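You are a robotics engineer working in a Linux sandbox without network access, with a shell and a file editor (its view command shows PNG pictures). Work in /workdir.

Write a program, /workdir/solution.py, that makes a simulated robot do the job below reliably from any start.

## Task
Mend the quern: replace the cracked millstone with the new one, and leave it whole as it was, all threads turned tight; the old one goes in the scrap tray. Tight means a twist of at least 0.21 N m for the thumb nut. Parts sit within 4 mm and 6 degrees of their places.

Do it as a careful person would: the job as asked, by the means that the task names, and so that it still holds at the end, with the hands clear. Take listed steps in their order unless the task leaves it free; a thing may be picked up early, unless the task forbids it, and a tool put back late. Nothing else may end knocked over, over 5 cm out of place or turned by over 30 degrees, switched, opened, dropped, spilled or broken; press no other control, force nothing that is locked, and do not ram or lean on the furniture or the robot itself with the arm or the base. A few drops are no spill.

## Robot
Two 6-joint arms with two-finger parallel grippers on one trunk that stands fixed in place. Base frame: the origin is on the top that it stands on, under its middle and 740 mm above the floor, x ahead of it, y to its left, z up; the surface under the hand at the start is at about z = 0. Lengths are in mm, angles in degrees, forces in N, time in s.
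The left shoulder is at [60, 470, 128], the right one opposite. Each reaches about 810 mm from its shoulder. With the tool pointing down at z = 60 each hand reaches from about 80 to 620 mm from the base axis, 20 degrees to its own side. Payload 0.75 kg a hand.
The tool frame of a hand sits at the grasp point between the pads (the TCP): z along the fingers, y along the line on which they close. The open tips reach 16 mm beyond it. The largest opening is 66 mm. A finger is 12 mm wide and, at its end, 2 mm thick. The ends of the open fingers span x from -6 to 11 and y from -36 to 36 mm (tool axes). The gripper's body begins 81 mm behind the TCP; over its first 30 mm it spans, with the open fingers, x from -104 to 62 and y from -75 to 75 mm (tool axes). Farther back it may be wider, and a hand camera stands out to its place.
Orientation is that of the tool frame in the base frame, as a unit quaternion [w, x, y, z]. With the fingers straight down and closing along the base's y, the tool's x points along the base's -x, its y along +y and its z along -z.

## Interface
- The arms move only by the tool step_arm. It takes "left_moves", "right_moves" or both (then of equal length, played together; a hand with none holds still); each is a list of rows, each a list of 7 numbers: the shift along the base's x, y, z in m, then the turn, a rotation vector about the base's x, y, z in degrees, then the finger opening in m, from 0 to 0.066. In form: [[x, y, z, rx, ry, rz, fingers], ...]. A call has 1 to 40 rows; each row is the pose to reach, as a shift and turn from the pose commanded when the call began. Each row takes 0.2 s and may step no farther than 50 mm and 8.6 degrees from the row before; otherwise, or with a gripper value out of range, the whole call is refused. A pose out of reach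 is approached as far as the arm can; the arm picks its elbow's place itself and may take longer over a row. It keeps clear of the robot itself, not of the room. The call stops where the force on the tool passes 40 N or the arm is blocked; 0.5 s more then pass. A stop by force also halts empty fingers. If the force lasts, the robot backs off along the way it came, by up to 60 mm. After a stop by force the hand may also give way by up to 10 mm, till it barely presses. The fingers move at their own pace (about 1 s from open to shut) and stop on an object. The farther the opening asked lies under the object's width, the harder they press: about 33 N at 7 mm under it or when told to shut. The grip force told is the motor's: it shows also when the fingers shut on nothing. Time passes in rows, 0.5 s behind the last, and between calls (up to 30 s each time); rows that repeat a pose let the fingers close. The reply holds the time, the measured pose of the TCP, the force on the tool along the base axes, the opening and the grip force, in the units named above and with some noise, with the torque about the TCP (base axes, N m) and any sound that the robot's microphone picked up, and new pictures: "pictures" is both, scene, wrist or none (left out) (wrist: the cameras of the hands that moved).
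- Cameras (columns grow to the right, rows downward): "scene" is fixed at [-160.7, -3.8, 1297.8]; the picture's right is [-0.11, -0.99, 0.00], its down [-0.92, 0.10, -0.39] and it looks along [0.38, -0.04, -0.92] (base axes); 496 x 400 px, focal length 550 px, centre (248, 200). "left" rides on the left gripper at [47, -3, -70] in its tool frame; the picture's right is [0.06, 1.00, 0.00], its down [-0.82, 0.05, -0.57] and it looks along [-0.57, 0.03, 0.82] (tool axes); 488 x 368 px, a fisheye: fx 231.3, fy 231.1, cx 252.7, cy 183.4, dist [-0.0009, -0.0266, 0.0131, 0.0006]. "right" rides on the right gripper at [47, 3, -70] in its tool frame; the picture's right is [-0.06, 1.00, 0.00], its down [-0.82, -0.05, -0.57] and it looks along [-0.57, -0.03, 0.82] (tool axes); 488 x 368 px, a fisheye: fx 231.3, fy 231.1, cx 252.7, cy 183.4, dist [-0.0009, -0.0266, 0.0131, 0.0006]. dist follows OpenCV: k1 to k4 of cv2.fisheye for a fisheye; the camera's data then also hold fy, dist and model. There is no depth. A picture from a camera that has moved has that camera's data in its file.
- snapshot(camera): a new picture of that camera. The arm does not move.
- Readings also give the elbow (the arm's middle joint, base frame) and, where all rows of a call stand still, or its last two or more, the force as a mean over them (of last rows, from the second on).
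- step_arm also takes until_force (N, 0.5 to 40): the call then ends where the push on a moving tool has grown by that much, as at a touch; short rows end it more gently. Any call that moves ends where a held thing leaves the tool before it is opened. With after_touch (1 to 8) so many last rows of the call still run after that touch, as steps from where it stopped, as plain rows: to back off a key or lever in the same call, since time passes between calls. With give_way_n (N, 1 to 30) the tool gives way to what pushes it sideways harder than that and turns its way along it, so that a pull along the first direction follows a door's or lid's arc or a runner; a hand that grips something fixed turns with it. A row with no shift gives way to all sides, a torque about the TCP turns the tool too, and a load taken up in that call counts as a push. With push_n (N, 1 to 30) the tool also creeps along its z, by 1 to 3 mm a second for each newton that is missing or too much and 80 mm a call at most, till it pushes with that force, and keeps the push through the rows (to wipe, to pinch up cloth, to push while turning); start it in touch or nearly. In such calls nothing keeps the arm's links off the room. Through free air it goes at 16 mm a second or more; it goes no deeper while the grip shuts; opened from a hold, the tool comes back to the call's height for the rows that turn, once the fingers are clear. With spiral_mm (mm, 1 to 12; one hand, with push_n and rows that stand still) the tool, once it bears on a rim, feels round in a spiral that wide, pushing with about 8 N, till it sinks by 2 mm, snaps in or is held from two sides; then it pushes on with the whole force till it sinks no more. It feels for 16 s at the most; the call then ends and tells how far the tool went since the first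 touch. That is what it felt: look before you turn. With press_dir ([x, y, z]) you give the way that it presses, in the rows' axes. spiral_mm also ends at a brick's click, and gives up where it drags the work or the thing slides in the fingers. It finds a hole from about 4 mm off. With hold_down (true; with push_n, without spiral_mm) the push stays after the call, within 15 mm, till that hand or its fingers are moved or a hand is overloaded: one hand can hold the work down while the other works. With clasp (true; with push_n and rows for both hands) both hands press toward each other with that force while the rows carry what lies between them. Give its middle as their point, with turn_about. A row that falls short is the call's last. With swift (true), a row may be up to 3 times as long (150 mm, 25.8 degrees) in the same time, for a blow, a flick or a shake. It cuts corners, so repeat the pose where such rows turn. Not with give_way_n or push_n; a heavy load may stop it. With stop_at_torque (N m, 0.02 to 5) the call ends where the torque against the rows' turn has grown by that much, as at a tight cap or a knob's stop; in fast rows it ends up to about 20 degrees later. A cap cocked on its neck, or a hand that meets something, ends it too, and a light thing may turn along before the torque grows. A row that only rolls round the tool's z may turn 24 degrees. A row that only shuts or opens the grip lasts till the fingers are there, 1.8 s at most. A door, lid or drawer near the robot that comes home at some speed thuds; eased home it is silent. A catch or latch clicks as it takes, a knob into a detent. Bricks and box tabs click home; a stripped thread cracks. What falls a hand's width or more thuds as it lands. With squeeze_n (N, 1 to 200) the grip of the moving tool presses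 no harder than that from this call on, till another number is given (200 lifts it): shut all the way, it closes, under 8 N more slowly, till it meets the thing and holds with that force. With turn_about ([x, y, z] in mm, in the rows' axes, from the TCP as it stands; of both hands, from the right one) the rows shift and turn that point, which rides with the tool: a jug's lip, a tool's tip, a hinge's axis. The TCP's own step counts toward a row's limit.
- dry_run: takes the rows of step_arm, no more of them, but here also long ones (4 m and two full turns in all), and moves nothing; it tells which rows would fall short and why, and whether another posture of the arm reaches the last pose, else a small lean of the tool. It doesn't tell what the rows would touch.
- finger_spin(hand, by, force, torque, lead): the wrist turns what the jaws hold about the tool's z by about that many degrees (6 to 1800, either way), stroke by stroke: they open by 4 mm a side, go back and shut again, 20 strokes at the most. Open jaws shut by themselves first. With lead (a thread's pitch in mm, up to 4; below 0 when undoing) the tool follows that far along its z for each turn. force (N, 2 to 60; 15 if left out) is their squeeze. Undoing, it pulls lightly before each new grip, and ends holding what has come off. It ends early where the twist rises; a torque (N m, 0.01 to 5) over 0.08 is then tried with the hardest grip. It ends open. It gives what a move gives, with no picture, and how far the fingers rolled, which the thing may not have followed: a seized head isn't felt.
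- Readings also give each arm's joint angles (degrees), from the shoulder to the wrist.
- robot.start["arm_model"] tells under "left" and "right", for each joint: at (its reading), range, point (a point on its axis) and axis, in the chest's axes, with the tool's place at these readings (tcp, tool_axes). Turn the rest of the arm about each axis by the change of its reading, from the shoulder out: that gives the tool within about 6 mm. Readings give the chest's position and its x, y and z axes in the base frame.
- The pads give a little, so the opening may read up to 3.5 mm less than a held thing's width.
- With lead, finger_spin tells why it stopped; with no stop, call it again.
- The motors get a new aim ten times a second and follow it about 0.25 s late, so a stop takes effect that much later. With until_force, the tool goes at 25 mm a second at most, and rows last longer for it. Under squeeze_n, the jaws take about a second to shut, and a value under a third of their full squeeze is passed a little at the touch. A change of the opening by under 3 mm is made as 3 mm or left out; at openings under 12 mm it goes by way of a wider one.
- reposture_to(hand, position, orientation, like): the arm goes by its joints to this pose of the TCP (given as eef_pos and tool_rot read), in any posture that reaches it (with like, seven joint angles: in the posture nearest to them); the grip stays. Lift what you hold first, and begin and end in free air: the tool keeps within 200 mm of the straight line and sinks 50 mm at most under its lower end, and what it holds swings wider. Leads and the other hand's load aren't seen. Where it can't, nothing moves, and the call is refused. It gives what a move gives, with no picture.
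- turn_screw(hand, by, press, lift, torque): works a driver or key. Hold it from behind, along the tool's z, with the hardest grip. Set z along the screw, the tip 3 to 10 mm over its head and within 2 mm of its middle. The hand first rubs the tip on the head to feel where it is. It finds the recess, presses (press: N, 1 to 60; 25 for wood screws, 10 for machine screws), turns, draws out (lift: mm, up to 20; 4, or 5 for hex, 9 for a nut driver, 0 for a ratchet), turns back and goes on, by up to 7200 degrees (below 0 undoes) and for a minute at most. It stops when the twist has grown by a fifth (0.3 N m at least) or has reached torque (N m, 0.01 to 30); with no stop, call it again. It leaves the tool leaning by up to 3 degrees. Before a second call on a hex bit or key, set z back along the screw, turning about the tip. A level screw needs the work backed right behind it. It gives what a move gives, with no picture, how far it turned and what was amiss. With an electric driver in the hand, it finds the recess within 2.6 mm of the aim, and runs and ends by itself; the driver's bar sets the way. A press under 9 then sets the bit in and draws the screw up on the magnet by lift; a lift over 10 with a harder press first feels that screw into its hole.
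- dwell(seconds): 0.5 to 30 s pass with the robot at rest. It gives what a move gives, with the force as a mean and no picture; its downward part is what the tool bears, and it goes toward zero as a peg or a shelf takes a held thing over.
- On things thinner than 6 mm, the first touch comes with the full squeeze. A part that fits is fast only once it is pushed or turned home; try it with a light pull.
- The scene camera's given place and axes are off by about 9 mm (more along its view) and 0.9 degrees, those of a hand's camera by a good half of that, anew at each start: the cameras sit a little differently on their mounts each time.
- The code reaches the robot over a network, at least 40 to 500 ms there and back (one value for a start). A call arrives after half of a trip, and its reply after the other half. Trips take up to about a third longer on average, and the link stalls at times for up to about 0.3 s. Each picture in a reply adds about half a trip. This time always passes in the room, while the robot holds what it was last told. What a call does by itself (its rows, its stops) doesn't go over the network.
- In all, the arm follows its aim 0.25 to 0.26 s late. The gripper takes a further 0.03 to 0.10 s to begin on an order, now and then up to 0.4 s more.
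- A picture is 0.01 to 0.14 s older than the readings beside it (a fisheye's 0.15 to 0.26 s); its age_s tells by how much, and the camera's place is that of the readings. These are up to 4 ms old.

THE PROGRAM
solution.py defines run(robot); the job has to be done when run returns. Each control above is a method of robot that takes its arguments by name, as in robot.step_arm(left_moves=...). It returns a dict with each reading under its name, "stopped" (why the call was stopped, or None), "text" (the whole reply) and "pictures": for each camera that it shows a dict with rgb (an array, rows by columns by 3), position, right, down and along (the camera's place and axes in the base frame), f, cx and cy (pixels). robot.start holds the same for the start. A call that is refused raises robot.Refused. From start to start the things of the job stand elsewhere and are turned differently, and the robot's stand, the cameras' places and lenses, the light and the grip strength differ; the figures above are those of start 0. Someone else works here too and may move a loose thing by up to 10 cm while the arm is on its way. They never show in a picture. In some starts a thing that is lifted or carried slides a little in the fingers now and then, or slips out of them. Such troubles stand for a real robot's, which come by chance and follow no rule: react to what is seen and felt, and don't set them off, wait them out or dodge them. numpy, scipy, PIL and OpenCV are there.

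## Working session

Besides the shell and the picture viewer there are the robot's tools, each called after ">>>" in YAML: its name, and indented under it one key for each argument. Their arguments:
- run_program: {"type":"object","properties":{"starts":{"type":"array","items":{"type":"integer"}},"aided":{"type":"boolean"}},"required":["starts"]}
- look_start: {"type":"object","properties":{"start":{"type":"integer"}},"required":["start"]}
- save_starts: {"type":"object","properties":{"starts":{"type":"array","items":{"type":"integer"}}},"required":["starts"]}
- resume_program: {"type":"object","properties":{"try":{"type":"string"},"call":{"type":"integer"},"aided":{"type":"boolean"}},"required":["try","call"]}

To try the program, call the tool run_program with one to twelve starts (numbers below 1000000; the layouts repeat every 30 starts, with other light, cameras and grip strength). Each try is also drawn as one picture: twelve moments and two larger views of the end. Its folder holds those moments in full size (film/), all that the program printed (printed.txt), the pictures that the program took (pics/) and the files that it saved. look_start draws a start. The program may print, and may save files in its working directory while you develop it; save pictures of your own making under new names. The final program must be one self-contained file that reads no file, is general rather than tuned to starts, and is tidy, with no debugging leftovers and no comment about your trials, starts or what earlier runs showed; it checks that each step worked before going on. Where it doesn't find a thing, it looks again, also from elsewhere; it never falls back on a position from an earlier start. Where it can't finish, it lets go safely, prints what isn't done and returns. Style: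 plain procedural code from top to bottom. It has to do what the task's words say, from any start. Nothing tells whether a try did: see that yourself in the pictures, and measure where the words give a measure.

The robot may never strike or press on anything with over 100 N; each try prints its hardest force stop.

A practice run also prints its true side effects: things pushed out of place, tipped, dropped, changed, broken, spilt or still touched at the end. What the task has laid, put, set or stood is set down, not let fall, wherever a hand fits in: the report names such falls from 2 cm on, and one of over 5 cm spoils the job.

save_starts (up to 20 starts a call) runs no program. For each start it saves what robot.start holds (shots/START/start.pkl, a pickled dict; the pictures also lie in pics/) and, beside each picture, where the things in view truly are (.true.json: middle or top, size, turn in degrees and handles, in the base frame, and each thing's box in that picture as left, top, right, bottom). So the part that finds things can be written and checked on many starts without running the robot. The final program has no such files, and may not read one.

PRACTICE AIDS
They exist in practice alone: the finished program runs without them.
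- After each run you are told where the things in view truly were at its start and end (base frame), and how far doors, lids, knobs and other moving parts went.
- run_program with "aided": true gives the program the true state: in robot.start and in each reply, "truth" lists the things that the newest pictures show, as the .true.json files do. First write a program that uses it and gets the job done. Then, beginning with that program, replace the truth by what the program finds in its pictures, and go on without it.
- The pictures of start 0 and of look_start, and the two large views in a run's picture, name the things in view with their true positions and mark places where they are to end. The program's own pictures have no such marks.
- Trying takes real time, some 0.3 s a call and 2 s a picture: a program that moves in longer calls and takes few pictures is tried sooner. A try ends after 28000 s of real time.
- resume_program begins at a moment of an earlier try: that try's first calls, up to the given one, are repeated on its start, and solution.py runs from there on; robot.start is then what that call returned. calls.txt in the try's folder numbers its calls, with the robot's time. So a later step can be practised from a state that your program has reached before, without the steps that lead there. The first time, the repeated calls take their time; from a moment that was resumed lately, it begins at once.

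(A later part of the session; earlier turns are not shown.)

```bash
cd /workdir; cat src/g_hands.py
```

```text
# ---------------------------------------------------------------- choosing a hold

def hold_of(part, turn, lean=0.0):
    """The tool's pose in the part's frame when it holds the part, with the fingertips equally low at any lean."""
    dip = 9 * np.sin(np.radians(abs(lean))) - (TIP - part.pad[2]) * (1 - np.cos(np.radians(lean)))
    return up(part.anchor + dip) @ spin(turn) @ pose(turn=(0, -lean, 0)) @ DOWN @ pose(-np.array(part.pad, float))


def clearance(T, part):
    """The least distance between the open hand at T and the things that stand round a part."""
    body = [(x, y, -81) for x in np.linspace(-104, 62, 12) for y in np.linspace(-75, 75, 11)]
    fingers = (np.array(FINGER_HULL, float) + [0, JAWS / 2, 0])[3:]
    P, least = put(T, np.vstack([body, CAMERA_HULL, fingers, fingers * [1, -1, 1]])), 99.0
    for solids, place in screens(part):
        x, y, z = put(inv(place), P).T
        for kind, *size in solids:
            if kind in ("box", "slot"):
                aside = np.hypot(x - x.clip(*size[:2]), y - y.clip(*size[2:4]))
            else:
                aside = np.hypot(x - size[0], y - size[1]) - size[2] if len(size) == 5 else np.hypot(x, y) - size[1]
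            least = min(least, np.hypot(aside.clip(0), (z - size[-1]).clip(0)).min())
    return least


def over_spindle(at):
    """How far a part at this pose has to rise to be clear of the spindle."""
    return max(0.0, S.base.at[2, 3] + SPINDLE_TOP - at[2, 3]) if apart(at, S.base.at) < 20 else 0.0


def awkwardness(arm, part, hold, places):
    """How ill a hold suits the places of a part; infinite if the arm does not reach them with some to spare."""
    wrist, pitch = 0.0, 90.0
    for at in places[::-1]:
        outward = spin(heading(arm, at))[:3, 0] * part.spare
        for T in (pose(outward) @ up(max(25, over_spindle(at) + 16)) @ at @ hold, at @ hold):
            q = joints_for(arm, T)
            if q is None:
                return np.inf
            wrist, pitch = max(wrist, abs(q[5])), min(pitch, q[4])
    room = min(clearance(at @ hold, part) for at in places)
    return 10 * max(0, 20 - room) + 0.1 * wrist + 2 * max(0, wrist - 140) + 2 * max(0, 30 - pitch)


def choose_hold(arm, part, goal):
    """The most upright hold in which the arm can take the part from where it is to the goal, or None."""
    turns = (0, 180) if part is S.crank else range(0, 360, 15)
    for lean in range(0, 46, 4):
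        options = [(hold_of(part, turn, side * lean), 30 * (side < 0) + 20 * (part is S.crank and turn > 0))
                   for turn in turns for side in ((1, -1) if lean else (1,))]
        costs = [awkwardness(arm, part, hold, [part.at, goal]) + extra for hold, extra in options]
        if min(costs) < np.inf:
            return options[np.argmin(costs)][0]
    return None


def swung(arm, part, place):
    """The part's pose at a place if the arm only swings it there."""
    return pose(place[:3, 3], (0, 0, yaw_of(part.at) + heading(arm, place) - heading(arm, part.at)))


def best_turn(arm, place, angles):
    """The place, turned by that one of the angles which suits the held part best."""
    return min((place @ spin(angle) for angle in angles), key=lambda at: awkwardness(arm, arm.load, inv(arm.held), [at]))


# ---------------------------------------------------------------- picking and placing

def holds(arm, part):
    return part.width - 4 < arm.width < part.width + 2


def height_of(part):
    """How far a part stands above its seat on the quern."""
    return part.at[2, 3] - S.base.at[2, 3] - part.seat


def look_at(arm, part, radius=0.0):
    """Updates a part's pose, and the quern's if the part sits on it, from the hand's camera."""
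    view = photo(arm)
    if part.mounted:
        if not track_quern(view):
            return False
        part.at = pose((*S.base.at[:2, 3], part.at[2, 3]), (0, 0, yaw_of(part.at)))
        return observe(view, part, [0.7, 0.7, 3, 0.3, 0.3, 4], guesses=[up(z) @ part.at for z in (-8, -4, 4, 8)])
    seen = observe(view, part, [15, 15, 3, part.wobble, part.wobble, 15], radius)
    if radius and part.solids is STONE:
        seen |= tilt_stone(view, part)
        if seen and part is S.new:
            turn_stone(view, part)
    return seen


def lookouts():
    """Views of the work, one after another: from the scene camera, and from each hand at several places."""
    yield overview()
    for arm in S.arms.values():
        for x, y in LOOKOUTS:
            travel(arm, leaned(arm, aim(arm, (x, y * np.sign(arm.points[0][1]), 250))))
            yield photo(arm)
        yield overview()


def find_again(part):
    """Looks all round for a lost part, till it is seen well, and takes the best sighting."""
    best = part.at, 0.0
    for view in lookouts():
        sighting = (None, float(track_quern(view))) if part.mounted else spot(view, part)
        best = max(best, sighting, key=lambda fit: fit[1])
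        if best[1] > 0.6:
            break
    for arm in S.arms.values():
        withdraw(arm)
    if best[1] < 0.42:
        raise Stuck(f"the {part.name} was not found")
    if not part.mounted:
        part.at = best[0]


def close_in(arm, part, hold):
    """Brings the open fingers round the part by sight. Tells whether they got there."""
    for _ in range(4):
        settle(arm, part.at @ hold, 0.9, 1.3, 5)
        if not look_at(arm, part):
            return False
        error = gap(part.at @ hold, arm.at)
        if np.hypot(*error[:2]) < 1.4 and -2 - 1.5 * part.heavy < error[2] < 2 and np.linalg.norm(error[3:]) < 2.5:
            return True
        if np.linalg.norm(error) > 10:
            break
    return False


def take(arm, part):
    part.home = None if part.mounted else part.at
    arm.load, arm.held, part.mounted = part, inv(arm.at) @ part.at, False
    return True


def pick(arm, part, place):
    """Finds the part with the hand's camera and grips it in a way that suits the goal which place() gives.

    Tells whether there is such a way."""
    if part is S.nut and part.mounted:
        return unscrew(arm)
    for _ in range(6):
        arm.fingers, expected = JAWS, part.at
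        hold = choose_hold(arm, part, place())
        hold = choose_hold(arm, part, part.at) if hold is None else hold
        if hold is None:
            raise Stuck(f"the {part.name} is out of reach")
        travel(arm, leaned(arm, up(45 if part.mounted else 85) @ part.at @ hold))
        if not look_at(arm, part, 120):
            find_again(part)
            continue
        if apart(part.at, expected) > 25:
            continue
        hold, expected = choose_hold(arm, part, place()), part.at
        if hold is None:
            return False
        if np.linalg.norm(gap(part.at @ hold, arm.at)[3:]) > 25:
            glide(arm, leaned(arm, up(45 if part.mounted else 85) @ part.at @ hold))
        glide(arm, up(25) @ part.at @ hold, 15)
        if not look_at(arm, part, 10) or np.linalg.norm(gap(part.at, expected)) > 15:
            continue
        glide(arm, up(4) @ part.at @ hold, 8)
        if close_in(arm, part, hold):
            grip(arm, 0, part.squeeze)
            if holds(arm, part):
                return take(arm, part)
            grip(arm, JAWS)
        glide(arm, leaned(arm, up(40) @ arm.at), 15)
    raise Stuck(f"the {part.name} could not be gripped")


def check_load(arm, view=None):
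    """Makes sure that the hand still holds its part and, from a view, finds how it sits in the fingers."""
    part = arm.load
    if not holds(arm, part):
        arm.load = None
        raise Slipped(part.name)
    if view is None:
        return
    pads = arm.at @ up(10)
    slid = [up(-drop) @ pads @ pose((x, 0, 0), (0, tip, 0)) @ inv(pads) @ part.at for drop in (0, 4, 8, -4)
            for x, tip in ((0, 0), (-4, 0), (4, 0), (0, -7), (0, 7), (0, -15), (0, 15), (0, -25), (0, 25))]
    if observe(view, part, [2, 2, 2, part.wobble, part.wobble, 3], guesses=slid):
        arm.held = inv(arm.at) @ part.at


def lift(arm, height=20.0):
    """Raises the held part straight up, step by step, till it is clear of its support."""
    start, height = arm.at, max(height, over_spindle(arm.load.at) + 8)
    for _ in range(16):
        risen = arm.at[2, 3] - start[2, 3]
        if risen > height:
            return check_load(arm, photo(arm))
        glide(arm, leaned(arm, up(min(risen + (10 if risen < 3 else 20), height + 6)) @ start), 6)
        check_load(arm)
    raise Stuck(f"the {arm.load.name} does not lift")


def lower(arm, goal, depth):
    """Lowers the held part to the goal, and that far past it. Tells whether it came to bear on something."""
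    T, free, lag, eased = goal @ inv(arm.held), None, 0.0, lead(arm)
    for _ in range(40):
        above = arm.at[2, 3] - T[2, 3]
        if above < -depth:
            break
        stride = np.clip(0.7 * (above - 5), 3, 20)
        glide(arm, up(above - stride) @ T, max(4, stride / 3))
        check_load(arm)
        sunk = above - (arm.at[2, 3] - T[2, 3])
        lag = lag + stride - sunk if sunk < 0.4 * stride else 0.0
        if lag > 7 or free is not None and arm.force[2] > free + 6.5:
            send(arm, [arm.q] * 2, offset=eased)
            return True
        if not lag:
            free, eased = arm.force[2] if free is None else (free + arm.force[2]) / 2, lead(arm)
    return False


def release(arm):
    """Opens the fingers and takes them up off the part."""
    arm.load = None
    grip(arm, JAWS)
    glide(arm, leaned(arm, up(45) @ arm.at), 15)


def set_down(arm, goal):
    """Stands the held part on a level place. Tells whether it did; if something is in the way, it keeps it."""
    part = arm.load
    travel(arm, up(30) @ goal @ inv(arm.held))
    check_load(arm, photo(arm))
    for _ in range(2):
        lower(arm, goal, 15)
        check_load(arm, photo(arm))
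        if part.at[2, 3] < goal[2, 3] + 8:
            release(arm)
            return look_at(arm, part, 40)
    lift(arm, 30)
    return False


# ---------------------------------------------------------------- onto the spindle

def seat_of(part):
    """Where a part belongs on the quern as that stands now."""
    if part is S.crank:
        turn = wrap(yaw_of(S.new.at) - yaw_of(S.base.at), 90)
        return pose((*S.new.at[:2, 3], S.base.at[2, 3] + CRANK_SEAT), (0, 0, yaw_of(S.base.at) + turn))
    return S.base.at @ up(part.seat) @ spin(yaw_of(part.at) - yaw_of(S.base.at) if part is S.nut else 0)


def regard(arm):
    """Finds from one picture how the held part sits in the fingers and where the quern stands."""
    view = photo(arm)
    check_load(arm, view)
    seen = track_quern(view, arm.load is not S.new or apart(S.new.at, S.base.at) > 40)
    if seen and arm.load is S.crank:
        observe(view, S.new, [0.7, 0.7, 0.3, 0.3, 0.3, 0.5])
    return seen


def step_aside(arm, T):
    """The pose T, moved so that the camera sees past the held stone, as far as the shoulder bears that."""
    for distance in (70, 50, 30):
        aside = pose(T[:3, 0] * [-distance, -distance, 0]) @ T
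        q = joints_for(arm, aside)
        if q is not None and lever(arm, q) < BURDEN:
            return aside
    return T


def survey_seat(arm):
    """Looks past the held part at the quern, then brings the part over the spindle."""
    part = arm.load
    for _ in range(4):
        T, expected = up(SPINDLE_TOP - part.seat + 14) @ seat_of(part) @ inv(arm.held), S.base.at
        travel(arm, aim(arm, T[:3, 3]) if part is S.nut else step_aside(arm, T) if part is S.new else T)
        if not regard(arm):
            track_quern(overview())
        elif apart(S.base.at, expected) < 15:
            return travel(arm, up(SPINDLE_TOP - part.seat + 14) @ seat_of(part) @ inv(arm.held), 15)
    raise Stuck("the quern was not found")


def hover(arm, height, across):
    """Holds the part that high over its seat, in line with the spindle, by sight."""
    part = arm.load
    for _ in range(4):
        settle(arm, up(height) @ seat_of(part) @ inv(arm.held), across, 2.0, 6)
        regard(arm)
        error = gap(up(height) @ seat_of(part), part.at)
        log("hover", error)
        if np.hypot(*error[:2]) < 1.5 * across and np.linalg.norm(error[3:]) < 1.5:
            return


def feel(arm):
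    """Lets the robot feel for the fit with a small spiral, pressing straight down."""
    send(arm, [arm.q] * 2, push_n=5, spiral_mm=3, press_dir=[0, 0, -1])
    check_load(arm)


def slip_on(arm):
    """Slips the held part down the spindle till it rests. Tells whether it got there."""
    part = arm.load
    tip, passed = SPINDLE_TOP - part.seat, (part.catch + max(part.rest, part.catch - 10)) / 2
    if part.catch < tip - 5:
        hover(arm, tip + 6, 1.0)
        lower(arm, up(part.catch + 8) @ seat_of(part), 0)
    hover(arm, part.catch + 6, 0.6)
    for attempt in range(3):
        bears = lower(arm, up(part.catch) @ seat_of(part), 12)
        if not bears:
            lower(arm, up(part.rest) @ seat_of(part), 12)
        regard(arm)
        log("slip_on", attempt, bears, height_of(part)); tr("millstone", "quern crank", "thumb nut", "quern base")
        if height_of(part) < part.rest + 3.2:
            return True
        if height_of(part) > passed and attempt < 2:
            feel(arm)
    return False


def mount(arm):
    """Puts the held part on the spindle. Tells whether it sits there; if it does not fit, the hand keeps it."""
    part = arm.load
    survey_seat(arm)
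    if not slip_on(arm):
        lift(arm, 5)
        return False
    part.mounted = True
    release(arm)
    part.at = up(part.rest) @ seat_of(part) if part is not S.new else pose(seat_of(part)[:3, 3], (0, 0, yaw_of(part.at)))
    part.mounted = look_at(arm, part) and abs(height_of(part) - part.rest) < 4
    return part.mounted


# ---------------------------------------------------------------- the thread

def nut_hold(arm):
    """The hold on the mounted nut with the wrist as it stands."""
    return inv(S.nut.at) @ pose(S.nut.at[:3, 3]) @ hold_of(S.nut, yaw_of(arm.at) + 180)


def grip_nut(arm, wrist, squeeze):
    """Rolls the open hand to that wrist angle and grips the nut on the spindle."""
    arm.fingers = NUT_JAWS
    for _ in range(6):
        above = up(25) @ S.nut.at @ nut_hold(arm)
        if apart(arm.at, above) > 6:
            travel(arm, aim(arm, above[:3, 3]))
            align_command(arm)
            if not look_at(arm, S.nut):
                find_again(S.nut)
            continue
        if abs(wrist - rolled(arm)) > 5:
            roll(arm, wrist - rolled(arm))
        if close_in(arm, S.nut, nut_hold(arm)):
            grip(arm, 0, squeeze)
            if holds(arm, S.nut):
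                return
            grip(arm, NUT_JAWS)
        glide(arm, up(25) @ arm.at, 15)
        if not look_at(arm, S.nut):
            find_again(S.nut)
    raise Stuck("the thumb nut could not be gripped")


def unscrew(arm):
    """Undoes the nut stroke by stroke till a light pull takes it off the thread. The hand keeps it."""
    for _ in range(14):
        grip_nut(arm, -STROKE, S.nut.squeeze)
        height, held = height_of(S.nut), inv(arm.at) @ S.nut.at
        roll(arm, STROKE - rolled(arm))
        log("stroke from", height); tr("thumb nut", "quern base")
        if height > S.nut.rest - 1.2 and holds(arm, S.nut):
            here, free = arm.at, lead(arm)
            glide(arm, up(9) @ here, 4)
            if holds(arm, S.nut) and arm.at[2, 3] - here[2, 3] > 1.5 and arm.force[2] > -8:
                S.nut.at = arm.at @ held
                return take(arm, S.nut)
            send(arm, [arm.q] * 2, offset=free)
        grip(arm, NUT_JAWS)
    raise Stuck("the thumb nut does not come off")


def pull_tight(arm):
    """Turns the seated nut on by small steps. Tells whether it has borne the full twist."""
    for _ in range(20):
        if not holds(arm, S.nut) or rolled(arm) < -STROKE - 6:
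            break
        if arm.twist > TIGHT:
            return True
        roll(arm, -1.5)
    return False


def screw_down(arm):
    """Turns the nut down stroke by stroke, and tight."""
    align_command(arm)
    for _ in range(16):
        seated = height_of(S.nut) < 1.2
        grip_nut(arm, STROKE / 2 if seated else STROKE, 200 if height_of(S.nut) < 3.5 else S.nut.squeeze)
        height = height_of(S.nut)
        if height > S.nut.rest - 1:
            glide(arm, up(-3) @ arm.at, 4)
        stopped = roll(arm, -STROKE - rolled(arm), 5 if height < 3.2 else 20, stop_at_torque=SEATED)["stopped"]
        tight = stopped and height < 3.2 and pull_tight(arm)
        log("stroke from", height, stopped, tight, arm.twist); tr("thumb nut", "quern base")
        grip(arm, NUT_JAWS)
        if stopped:
            glide(arm, up(22) @ arm.at, 15)
            align_command(arm)
            if look_at(arm, S.nut) and tight and height_of(S.nut) < 2:
                return
    raise Stuck("the thumb nut does not go tight")
```

```bash
cd /workdir; cat src/h_job.py
```

```text
# ---------------------------------------------------------------- the job

def prepare(robot):
    """Calibrates the arms and finds the quern, the new stone and the tray."""
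    S.robot, S.scene_fix, S.eye = robot, np.eye(4), robot.start["pictures"]["scene"]["position"]
    make_parts()
    S.arms = {hand: make_arm(hand, robot.start) for hand in HANDS}
    for arm in S.arms.values():
        withdraw(arm)
        align_command(arm)
    calibrate()
    for part in (S.old, S.crank, S.nut):
        part.at, part.mounted = S.base.at @ up(part.seat), True
    find_again(S.new)
    find_again(S.tray)


def nearest_arm(part):
    return min(S.arms.values(), key=lambda arm: stretch(arm, part.at))


def work_with(arm):
    for other in S.arms.values():
        if other is not arm:
            withdraw(other)


def fetch_fallen(arm, part):
    """Finds a part that has left the fingers: on the spindle, or loose."""
    print(f"The {part.name} slipped out of the fingers; looking for it.")
    grip(arm, JAWS)
    fell, part.mounted = part.at, over_spindle(part.at) > 0 or apart(part.at, S.base.at) < 20
    glide(arm, leaned(arm, up(30) @ arm.at), 15)
    if part.mounted:
        part.at = pose(put(S.base.at, (0, 0, part.seat + part.rest)), (0, 0, yaw_of(fell)))
        part.mounted = look_at(arm, part)
    if not part.mounted:
        part.at = pose((*fell[:2, 3], BOARD_Z), (0, 0, yaw_of(fell)))
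        if not look_at(arm, part, 120):
            find_again(part)


def turn_round(arm, part, goal):
    """Stands a loose part on its place again, turned so that the arm only has to swing it to the goal."""
    angle = wrap(yaw_of(goal) - yaw_of(swung(arm, part, goal)))
    if part.mounted or abs(angle) < 10:
        raise Stuck(f"the {arm.name} arm cannot carry the {part.name} to its place")
    turned = part.at @ spin(angle)
    shift(arm, part, lambda: turned, lambda arm: set_down(arm, turned))


def shift(arm, part, place, deliver):
    """Takes a part to the goal that place() gives and deliver() reaches; fetches it again if that fails."""
    work_with(arm)
    for _ in range(10):
        try:
            if arm.load is None:
                if not pick(arm, part, place):
                    turn_round(arm, part, place())
                    continue
                lift(arm)
            elif over_spindle(part.at) > 0:
                lift(arm)
            if deliver(arm):
                return
            if arm.load is None:
                fetch_fallen(arm, part)
        except Slipped:
            fetch_fallen(arm, part)
        if deliver is mount and part.mounted and abs(height_of(part) - part.rest) < 2.5:
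            return
    raise Stuck(f"the {part.name} could not be put in its place")


def park(arm, part, place):
    """Lays the crank or the nut aside on the board."""
    def deliver(arm):
        nonlocal place
        if set_down(arm, best_turn(arm, place, range(0, 360, 180 if part is S.crank else 15))):
            return True
        place = free_places(overview(), arm)[part is S.nut]
        return False

    def goal():
        near = swung(arm, part, place)
        return near if part is S.nut else place @ spin(180 * (abs(wrap(yaw_of(near) - yaw_of(place))) > 90))

    shift(arm, part, goal, deliver)


def in_tray():
    x, y, z = put(inv(S.tray.at), S.old.at[:3, 3])
    return max(abs(x), abs(y)) < 24 and z < 12 and tilt_of(S.old.at) < 10


def scrap(arm):
    """Looks past the held stone for the tray and stands the stone in it."""
    for _ in range(4):
        T, expected = up(75) @ best_turn(arm, S.tray.at, range(0, 360, 15)) @ inv(arm.held), S.tray.at
        travel(arm, leaned(arm, pose(T[:3, 0] * [-85, -85, 0]) @ T))
        view = photo(arm)
        check_load(arm, view)
        if not observe(view, S.tray, [15, 15, 2, 0.3, 0.3, 15], 120):
            find_again(S.tray)
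        elif apart(S.tray.at, expected) < 30:
            break
    if not set_down(arm, best_turn(arm, S.tray.at @ up(4), range(0, 360, 15))):
        return False
    return look_at(arm, S.tray, 120) and in_tray()


def take_off_nut():
    arm = nearest_arm(S.base)
    S.crank_place, nut_place = free_places(overview(), arm)
    park(arm, S.nut, nut_place)


def take_off_crank():
    park(nearest_arm(S.base), S.crank, S.crank_place)


def scrap_old_stone():
    arm = nearest_arm(S.tray)
    shift(arm, S.old, lambda: swung(arm, S.old, S.tray.at @ up(4)), scrap)


def fit_new_stone():
    shift(nearest_arm(S.new), S.new, lambda: seat_of(S.new), mount)


def fit_crank():
    shift(nearest_arm(S.base), S.crank, lambda: seat_of(S.crank), mount)


def fit_nut():
    arm = nearest_arm(S.base)
    shift(arm, S.nut, lambda: swung(arm, S.nut, seat_of(S.nut)), mount)
    screw_down(arm)


def put_back(arm):
    """Stands the held part where it was picked up or, if it came off the quern, on what is under it."""
    part = arm.load
    if part.home is not None:
        lift(arm, 5)
        set_down(arm, part.home)
    if arm.load is not None:
        lower(arm, pose((*part.at[:2, 3], BOARD_Z), (0, 0, yaw_of(part.at))), 20)


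def let_go():
    """Sets down whatever a hand still holds and takes both hands clear."""
    for arm in S.arms.values():
        try:
            if arm.load is not None:
                put_back(arm)
        except (Stuck, Slipped, S.robot.Refused) as trouble:
            print(f"The {arm.name} hand could not set its load down: {trouble}.")
        try:
            arm.load = None
            grip(arm, JAWS)
            withdraw(arm)
        except (Stuck, S.robot.Refused) as trouble:
            print(f"The {arm.name} hand could not be taken clear: {trouble}.")


STEPS = [("take off the thumb nut", take_off_nut), ("take off the crank", take_off_crank),
         ("put the cracked stone in the scrap tray", scrap_old_stone), ("fit the new stone", fit_new_stone),
         ("fit the crank", fit_crank), ("fit and tighten the thumb nut", fit_nut)]


def run(robot):
    done = 0
    try:
        prepare(robot)
        for _, action in STEPS:
            action()
            done += 1
        print("The quern is mended.")
    except (Stuck, robot.Refused) as trouble:
        print(f"Stopped: {trouble}. Not done: " + "; ".join(name for name, _ in STEPS[done:]) + ".")
    let_go()
```

```bash
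cd /workdir; cat src/d_vision.py src/e_calib.py
```

```text
# ---------------------------------------------------------------- cameras and outlines

def camera_pose(picture):
    return pose(picture["position"], rotvec(np.array([picture["right"], picture["down"], picture["along"]]).T))


def project(lens, P):
    """Pixels of points given in the camera's frame."""
    r = np.hypot(P[..., 0], P[..., 1]) + 1e-9
    if lens.get("model") == "fisheye":
        angle = np.arctan2(r, P[..., 2])
        scale = angle * np.polyval([*lens["dist"][::-1], 1.0], angle ** 2) / r
    else:
        scale = 1 / np.maximum(P[..., 2], 1.0)
    return P[..., :2] * scale[..., None] * [lens["f"], lens.get("fy", lens["f"])] + [lens["cx"], lens["cy"]]


def ray(lens, pixel):
    v = (np.asarray(pixel, float) - [lens["cx"], lens["cy"]]) / [lens["f"], lens.get("fy", lens["f"])]
    r = np.hypot(v[..., 0], v[..., 1]) + 1e-9
    angle = np.arctan(r)
    if lens.get("model") == "fisheye":
        for _ in range(8):
            angle = r / np.polyval([*lens["dist"][::-1], 1.0], angle ** 2)
    return np.concatenate([v * (np.sin(angle) / r)[..., None], np.cos(angle)[..., None]], -1)


def make_view(picture, arm=None):
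    """A picture with its camera's pose, a colour-stressed copy and the mask of its usable pixels."""
    rgb = np.asarray(picture["rgb"], np.float32)
    grey = rgb.mean(2, keepdims=True)
    view = SimpleNamespace(lens=picture, rgb=rgb, vivid=cv2.GaussianBlur(2 * rgb - grey, (0, 0), 0.7), arm=arm,
                           clear=np.zeros(rgb.shape[:2], np.uint8))
    view.clear[3:-3, 3:-3] = 1
    if arm is None:
        view.at = S.scene_fix @ camera_pose(picture)
        return view
    view.q, view.at = arm.q, arm.at @ arm.mount
    rows, columns = np.indices(view.clear.shape)
    view.clear[np.hypot(columns - picture["cx"], rows - picture["cy"]) > 238] = 0
    for side in (-1, 1):
        P = put(inv(arm.mount), (np.array(FINGER_HULL, float) + [0, arm.width / 2, 0]) * [1, side, 1])
        ring = P[cv2.convexHull(np.float32(P[:, :2] / P[:, 2:]), returnPoints=False).ravel()]
        border = np.int32(project(picture, np.linspace(ring, np.roll(ring, -1, 0), 12, axis=1).reshape(-1, 3)))
        cv2.fillPoly(view.clear, [border], 0)
        cv2.polylines(view.clear, [border], True, 0, 7)
    return view


def usable(view, pixels):
    p = np.round(pixels).astype(int)
    return view.clear[p[..., 1].clip(0, view.clear.shape[0] - 1), p[..., 0].clip(0, view.clear.shape[1] - 1)] > 0


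def circle(x, y, radius, z, count):
    a = np.arange(count) * 2 * np.pi / count
    return np.c_[x + radius * np.cos(a), y + radius * np.sin(a), np.full(count, z)], np.c_[-np.sin(a), np.cos(a), 0 * a]


def segment(a, b, count):
    a, b = np.array(a, float), np.array(b, float)
    return a + (b - a) * (np.arange(count)[:, None] + 0.5) / count, np.tile((b - a) / np.linalg.norm(b - a), (count, 1))


def edges(solid, eye):
    """Points and directions along the edges and silhouettes of a solid."""
    kind, z0, z1 = solid[0], solid[-2], solid[-1]
    if kind in ("box", "slot"):
        x0, x1, y0, y1 = solid[1:5]
        corners, found = [(x0, y0), (x1, y0), (x1, y1), (x0, y1)], []
        for a, b in zip(corners, corners[1:] + corners[:1]):
            count = 3 + 5 * round(np.hypot(a[0] - b[0], a[1] - b[1]) / 20)
            found.append(segment((*a, z1), (*b, z1), count))
            if kind == "box":
                found += [segment((*a, z0), (*b, z0), count), segment((*a, z0), (*a, z1), 3)]
        return found
    if kind == "lip":
        P, along = circle(0, 0, (solid[1] + solid[2]) / 2, (z0 + z1) / 2, 60)
        out = np.cross(along, P - eye)
        out *= (solid[2] - solid[1]) / 2 / np.linalg.norm(out, axis=1, keepdims=True)
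        return [(P + out, along), (P - out, along)]
    if kind == "spot":
        return [circle(*solid[1:5], 12)]
    x, y, radius = solid[1:4] if kind == "rod" else (0, 0, solid[2])
    found = [circle(x, y, radius, z, 60 if radius > 25 else 28) for z in ((z0, z1) if kind == "rod" else (z0,))]
    for side in (-1, 1):
        a = np.arctan2(eye[1] - y, eye[0] - x) + side * np.arccos(min(1, radius / np.hypot(eye[0] - x, eye[1] - y)))
        rim = x + radius * np.cos(a), y + radius * np.sin(a)
        found.append(segment((*rim, z0), (*rim, z1), 6))
    return found


def between(start, d, low, high):
    d = np.where(abs(d) < 1e-9, 1e-9, d)
    return np.minimum((low - start) / d, (high - start) / d), np.maximum((low - start) / d, (high - start) / d)


def within(start, d, radius):
    a, b = (d[:, :2] ** 2).sum(1) + 1e-12, d[:, :2] @ start[:2]
    square = b * b - a * (start[:2] @ start[:2] - radius ** 2)
    root = np.sqrt(np.maximum(square, 0))
    return np.where(square > 0, (-b - root) / a, 9), np.where(square > 0, (-b + root) / a, 9)


def hidden(solids, eye, P):
    """Which points lie behind one of the solids, seen from the eye."""
    d, hit = P - eye, np.zeros(len(P), bool)
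    for solid in solids:
        kind = solid[0]
        skin = 1.5 if kind == "lip" else 0.3
        spans = [between(eye[2], d[:, 2], solid[-2] + skin, solid[-1] - skin)]
        if kind == "box":
            spans += [between(eye[k], d[:, k], solid[1 + 2 * k] + skin, solid[2 + 2 * k] - skin) for k in (0, 1)]
        elif kind == "rod":
            spans.append(within(eye - [solid[1], solid[2], 0], d, solid[3] - skin))
        elif kind in ("spot", "slot"):
            continue
        else:
            spans.append(within(eye, d, solid[2] - skin))
        enter, leave = np.max(spans, 0)[0].clip(0), np.min(spans, 0)[1].clip(None, 1)
        through = enter < leave
        if kind in ("tube", "lip"):
            hole = within(eye, d, solid[1] + skin)
            through &= (enter < hole[0]) | (leave > hole[1])
        hit |= through
    return hit


def outline(view, solids, T, others=()):
    """Visible edge points of a part at the pose T: in the part's frame, as pixels, and their normals."""
    to_camera = inv(view.at) @ T
    eye = inv(to_camera)[:3, 3]
    found = [edge for solid in solids for edge in edges(solid, eye)]
    P, along = np.vstack([e[0] for e in found]), np.vstack([e[1] for e in found])
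    seen = ~hidden(solids, eye, P)
    for other, place in others:
        seen &= ~hidden(other, put(inv(place) @ T, eye), put(inv(place) @ T, P))
    return (P[seen], *pixels_and_normals(view.lens, to_camera, P[seen], along[seen]))


def pixels_and_normals(lens, to_camera, P, along):
    pixels = project(lens, put(to_camera, P))
    tangent = project(lens, put(to_camera, P + 0.1 * along)) - pixels
    return pixels, tangent[:, ::-1] * [-1, 1] / (np.linalg.norm(tangent, axis=1, keepdims=True) + 1e-12)


def nearest_edges(image, pixels, normals, reach):
    """For each pixel the picture's edge along its normal, and how much that edge counts (0 to 1)."""
    s = np.arange(-reach - 1.5, reach + 1.51, 0.5)
    line = pixels[:, None] + normals[:, None] * s[None, :, None]
    aside = (normals[:, ::-1] * [-1, 1])[:, None]
    colour = sum(cv2.remap(image, np.float32(line + k * aside), None, cv2.INTER_LINEAR, borderMode=cv2.BORDER_REPLICATE)
                 for k in (-1.2, 0, 1.2)) / 3
    slope = np.linalg.norm(colour[:, 4:] - colour[:, :-4], axis=2) / np.sqrt(colour[:, 2:-2].mean(2).clip(0) + 15)
    before, here, after, s = slope[:, :-2], slope[:, 1:-1], slope[:, 2:], s[3:-3]
    score = ((here >= before) & (here > after)) * np.minimum(here, 3 + 0.2 * here) * np.exp(-0.85 * (s / reach) ** 2)
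    pick = np.arange(len(pixels)), score.argmax(1)
    bow = np.minimum(before[pick] - 2 * here[pick] + after[pick], -1e-6)
    offset = s[pick[1]] + np.clip(0.25 * (before[pick] - after[pick]) / bow, -0.5, 0.5)
    return pixels + normals * offset[:, None], (score[pick] > 0) * np.clip((here[pick] - 0.5) / 1.5, 0, 1)


def match(view, solids, T, reach, others=()):
    """Pairs a part's visible edge points with edges in the picture."""
    P, pixels, normals = outline(view, solids, T, others)
    keep = usable(view, pixels)
    if not keep.any():
        return P[keep], pixels[keep], normals[keep], np.zeros(0)
    found, weight = nearest_edges(view.vivid, pixels[keep], normals[keep], reach)
    return P[keep], found, normals[keep], weight


def misfit(lens, to_camera, pairs):
    P, found, normals, _ = pairs
    return ((project(lens, put(to_camera, P)) - found) * normals).sum(1)


def refine(views, solids, T, spread, others=(), prior=None, reaches=(8, 6, 4, 3, 3, 2, 2)):
    """Fits a part's pose to the views. spread: how far each of its six values may be from the prior's.

    Returns the pose and the share of its visible outline that the pictures confirm."""
    prior, stiffness = T if prior is None else prior, 4 / np.array(spread, float) ** 2
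    for reach in reaches:
        pairs = [match(view, solids, T, reach, others) for view in views]
        weight = np.concatenate([p[3] for p in pairs])
        if len(weight) < 8:
            return T, 0.0
        for _ in range(3):
            errors = [np.concatenate([misfit(view.lens, inv(view.at) @ T @ step(v), p) for view, p in zip(views, pairs)])
                      for v in np.vstack([np.zeros(6), 1e-3 * np.eye(6)])]
            error, J = errors[0], (np.array(errors[1:]) - errors[0]).T / 1e-3
            w = weight / (1 + (4 * error / reach) ** 2)
            drift = gap(inv(prior) @ T, np.eye(4))
            T = T @ step(-np.linalg.solve(J.T @ (J * w[:, None]) + np.diag(stiffness),
                                          J.T @ (w * error) + stiffness * drift))
    return T, np.sum((abs(error) < 0.9) * np.minimum(1, 3 * weight)) / max(len(weight), 25)


def likeness(view, part):
    """How well each pixel has the part's colour (0 to 1)."""
    logs = np.log(cv2.GaussianBlur(view.rgb, (0, 0), 1) + 6)
    ratios = logs[..., ::2] - logs[..., 1:2]
    return np.max([np.exp(-0.5 * (((ratios - tint[:2]) / tint[2:]) ** 2).sum(2)) for tint in part.tints], 0)


def painted(view, part, T):
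    """How well the part's marks have its colour, if it is at T."""
    pixels = project(view.lens, put(inv(view.at) @ T, part.marks))
    column, row = np.round(pixels[usable(view, pixels)]).astype(int).T
    return np.percentile(likeness(view, part)[row, column], 65) if len(row) else 0.0


def evidence(view, part):
    """Padded maps: how strong the picture's edges are in eight directions, and the part's colour."""
    image = cv2.GaussianBlur(view.vivid, (0, 0), 1)
    scale = 4 * np.sqrt(image.mean(2).clip(0) + 15)
    gx, gy, maps = cv2.Sobel(image, cv2.CV_32F, 1, 0), cv2.Sobel(image, cv2.CV_32F, 0, 1), []
    for a in np.arange(8) * np.pi / 8:
        across, along = gx * np.cos(a) + gy * np.sin(a), gy * np.cos(a) - gx * np.sin(a)
        maps.append(np.clip((np.linalg.norm(across, axis=2) - np.linalg.norm(along, axis=2)) / scale, 0, 1.5))
    maps = [np.where(view.clear > 0, m, 0.15).astype(np.float32) for m in maps + [likeness(view, part)]]
    return [np.pad(cv2.GaussianBlur(m, (0, 0), 1.5), 2 * SLIDE + 1, constant_values=0.15) for m in maps]


def slide(view, maps, part, T):
    """Slides the part's outline over the picture. Returns the best score and the pose there."""
    def mean(layers, pixels):
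        corners = np.round(pixels).astype(int).clip(-SLIDE, np.array(view.clear.shape[::-1]) + SLIDE) + SLIDE + 1
        return sum(maps[k][v:v + 2 * SLIDE + 1:2, u:u + 2 * SLIDE + 1:2] for k, (u, v) in zip(layers, corners)) / len(pixels)

    P, pixels, normals = outline(view, part.solids, T)
    marks = project(view.lens, put(inv(view.at) @ T, part.marks))
    directions = np.round(np.arctan2(normals[:, 1], normals[:, 0]) / np.pi * 8).astype(int) % 8
    score = mean(directions, pixels) * (0.3 + mean([8] * len(marks), marks))
    row, column = np.unravel_index(score.argmax(), score.shape)
    middle, eye = put(T, P.mean(0)), view.at[:3, 3]
    sight = view.at[:3, :3] @ ray(view.lens, project(view.lens, put(inv(view.at), middle)) + 2 * np.array([column, row]) - SLIDE)
    if sight[2] > -0.15:
        return 0.0, T
    return score.max(), pose(eye + sight * (middle[2] - eye[2]) / sight[2] - middle) @ T


def search(view, part, guesses, spread, others=(), allowed=lambda T: True):
    """The best fit of a part near any of the guesses: its pose and how sure it is (0 to 1)."""
    maps, hits = evidence(view, part), [(0, T) for T in guesses]
    for keep in (16, 5):
        hits = sorted((slide(view, maps, part, T) for _, T in hits), key=lambda hit: -hit[0] * allowed(hit[1]))[:keep]
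    fits = [refine([view], part.solids, T, spread, others) for _, T in hits]
    return max(((T, share * min(1, 2.5 * painted(view, part, T)) * allowed(T)) for T, share in fits), key=lambda fit: fit[1])


def around(view, part, centre, radius):
    """Upright guesses that cover a square round a point, at all turns of the part."""
    spacing = 1.6 * SLIDE * np.linalg.norm(view.at[:3, 3] - centre) / view.lens["f"]
    offsets = spacing * np.arange(-int(radius / spacing + 0.5), int(radius / spacing + 0.5) + 1)
    return [pose(centre + np.array([x, y, 0]), (0, 0, yaw)) for x in offsets for y in offsets
            for yaw in np.arange(0, part.period, 15)]


# ---------------------------------------------------------------- self-calibration

def finger_pairs(arm, views, mount, reach):
    """Pairs the ends of the open fingers with edges in a blend of the views, where only they stand still."""
    blend = cv2.GaussianBlur(np.float32(np.percentile([view.rgb for view in views], 70, axis=0)), (0, 0), 0.7)
    found = [segment(*(np.array(FINGER_END) + [0, OPEN / 2, 0]) * [1, side, 1], 30) for side in (-1, 1)]
    P, along = np.vstack([e[0][3:-3] for e in found]), np.vstack([e[1][3:-3] for e in found])
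    pixels, normals = pixels_and_normals(views[0].lens, inv(mount), P, along)
    edge, weight = nearest_edges(blend, pixels, normals, reach)
    return P, edge, normals, weight


def adjust(views, fits):
    """Finds the joint offsets and camera mounts of both arms and the quern's pose that explain the views.

    fits holds for each view the quern's pose in that camera's frame."""
    arms = list(S.arms.values())
    mounts, quern = [arm.mount for arm in arms], S.base.at
    bends = [bend(view.arm, view.q) for view in views]
    spread = np.r_[np.tile([1.5, 1.5, 1.5, 3, 3, 6, 6, 6, 6, 0.5, 0.5, 0.5], 2), 50, 50, 20]

    def unpack(x):
        placed = [step(x[12 * k + 6:12 * k + 12]) @ mount for k, mount in enumerate(mounts)]
        base = quern @ pose((x[24], x[25], 0), (0, 0, x[26]))
        eyes = [forward(view.arm, view.q + x[12 * k:12 * k + 6] + sag)[0] @ placed[k]
                for view, sag in zip(views, bends) for k in [HANDS.index(view.arm.name)]]
        return placed, base, eyes

    def pose_errors(x):
        _, base, eyes = unpack(x)
        errors = [gap(eye @ fit @ up(80), base @ up(80)) * [1, 1, 1, 2, 2, 2] for eye, fit in zip(eyes, fits)]
        return np.r_[np.ravel(errors), x / spread]

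    def edge_errors(x):
        placed, base, eyes = unpack(x)
        errors = [misfit(view.lens, inv(eye) @ base, p) * p[3] for view, eye, p in zip(views, eyes, pairs)]
        errors += [misfit(own[0].lens, inv(mount), p) * p[3] for own, mount, p in zip(by_arm, placed, tips)]
        return np.concatenate(errors + [x / spread])

    x = least_squares(pose_errors, np.zeros(27), loss="soft_l1", max_nfev=12).x
    by_arm = [[view for view in views if view.arm is arm] for arm in arms]
    for reach in (6, 4, 2, 2):
        placed, base, eyes = unpack(x)
        for view, eye in zip(views, eyes):
            view.at = eye
        pairs = [match(view, S.whole.solids, base, reach) for view in views]
        tips = [finger_pairs(arm, own, mount, reach + 1) for arm, own, mount in zip(arms, by_arm, placed)]
        x = least_squares(edge_errors, x, loss="cauchy", f_scale=reach / 3, max_nfev=4).x
    placed, S.base.at, eyes = unpack(x)
    for k, arm in enumerate(arms):
        arm.offsets, arm.mount = x[12 * k:12 * k + 6], placed[k]
        arm.at = true_pose(arm, arm.q)
    for view, eye in zip(views, eyes):
        view.at = eye
    return [np.mean((abs(misfit(view.lens, inv(view.at) @ S.base.at, p)) < 1) & (p[3] > 0.2)) for view, p in zip(views, pairs)]


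def viewpoint(arm, target, lean, roll, swing, distance):
    """A tool pose that points at the target from a distance, leaning at least so much."""
    for lean in np.arange(lean, 50, 3):
        T = pose(target) @ spin(swing) @ pose(-target) @ aim(arm, target, lean, roll)
        T = T @ up(-max(distance, (220 - target[2]) / -T[2, 2]))
        if joints_for(arm, T) is not None:
            return T
    return None


def find_quern():
    """The whole quern's rough pose in the scene camera's picture, and that view."""
    for _ in range(3):
        view = photo()
        guesses = around(view, S.whole, np.array([300, 0, BOARD_Z]), 190)
        T, sure = search(view, S.whole, guesses, [30, 30, 0.1, 0.1, 0.1, 10])
        if sure > 0.45:
            return T, view
    raise Stuck("the quern was not found")


def calibrate():
    """Looks at the quern from all round with each hand, and finds where the hands and the quern truly are."""
    for _ in range(3):
        S.base.at, overview = find_quern()
        rough, views, fits = S.base.at, [], []
        guesses = [rough @ pose((x, y, z), (0, 0, yaw)) for x in (-28, 0, 28) for y in (-28, 0, 28)
                   for z in (-14, 0, 14) for yaw in (-7, 0, 7)]
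        for arm in S.arms.values():
            for angles in VIEWPOINTS:
                T = viewpoint(arm, put(rough, (0, 0, 90)), *angles)
                if T is None:
                    continue
                glide(arm, T, 35)
                view = photo(arm)
                fit, sure = search(view, S.whole, guesses, [20, 20, 20, 6, 6, 8])
                if sure > 0.3:
                    views.append(view)
                    fits.append(inv(view.at) @ fit)
            withdraw(arm)
        if min(sum(view.arm is arm for view in views) for arm in S.arms.values()) >= 6:
            shares = adjust(views, fits)
            if np.sort(shares)[1] > 0.45:
                S.scene_fix = pose(S.base.at[:3, 3] - rough[:3, 3]) @ S.scene_fix
                return views, shares
    raise Stuck("the hands could not be calibrated on the quern")
```

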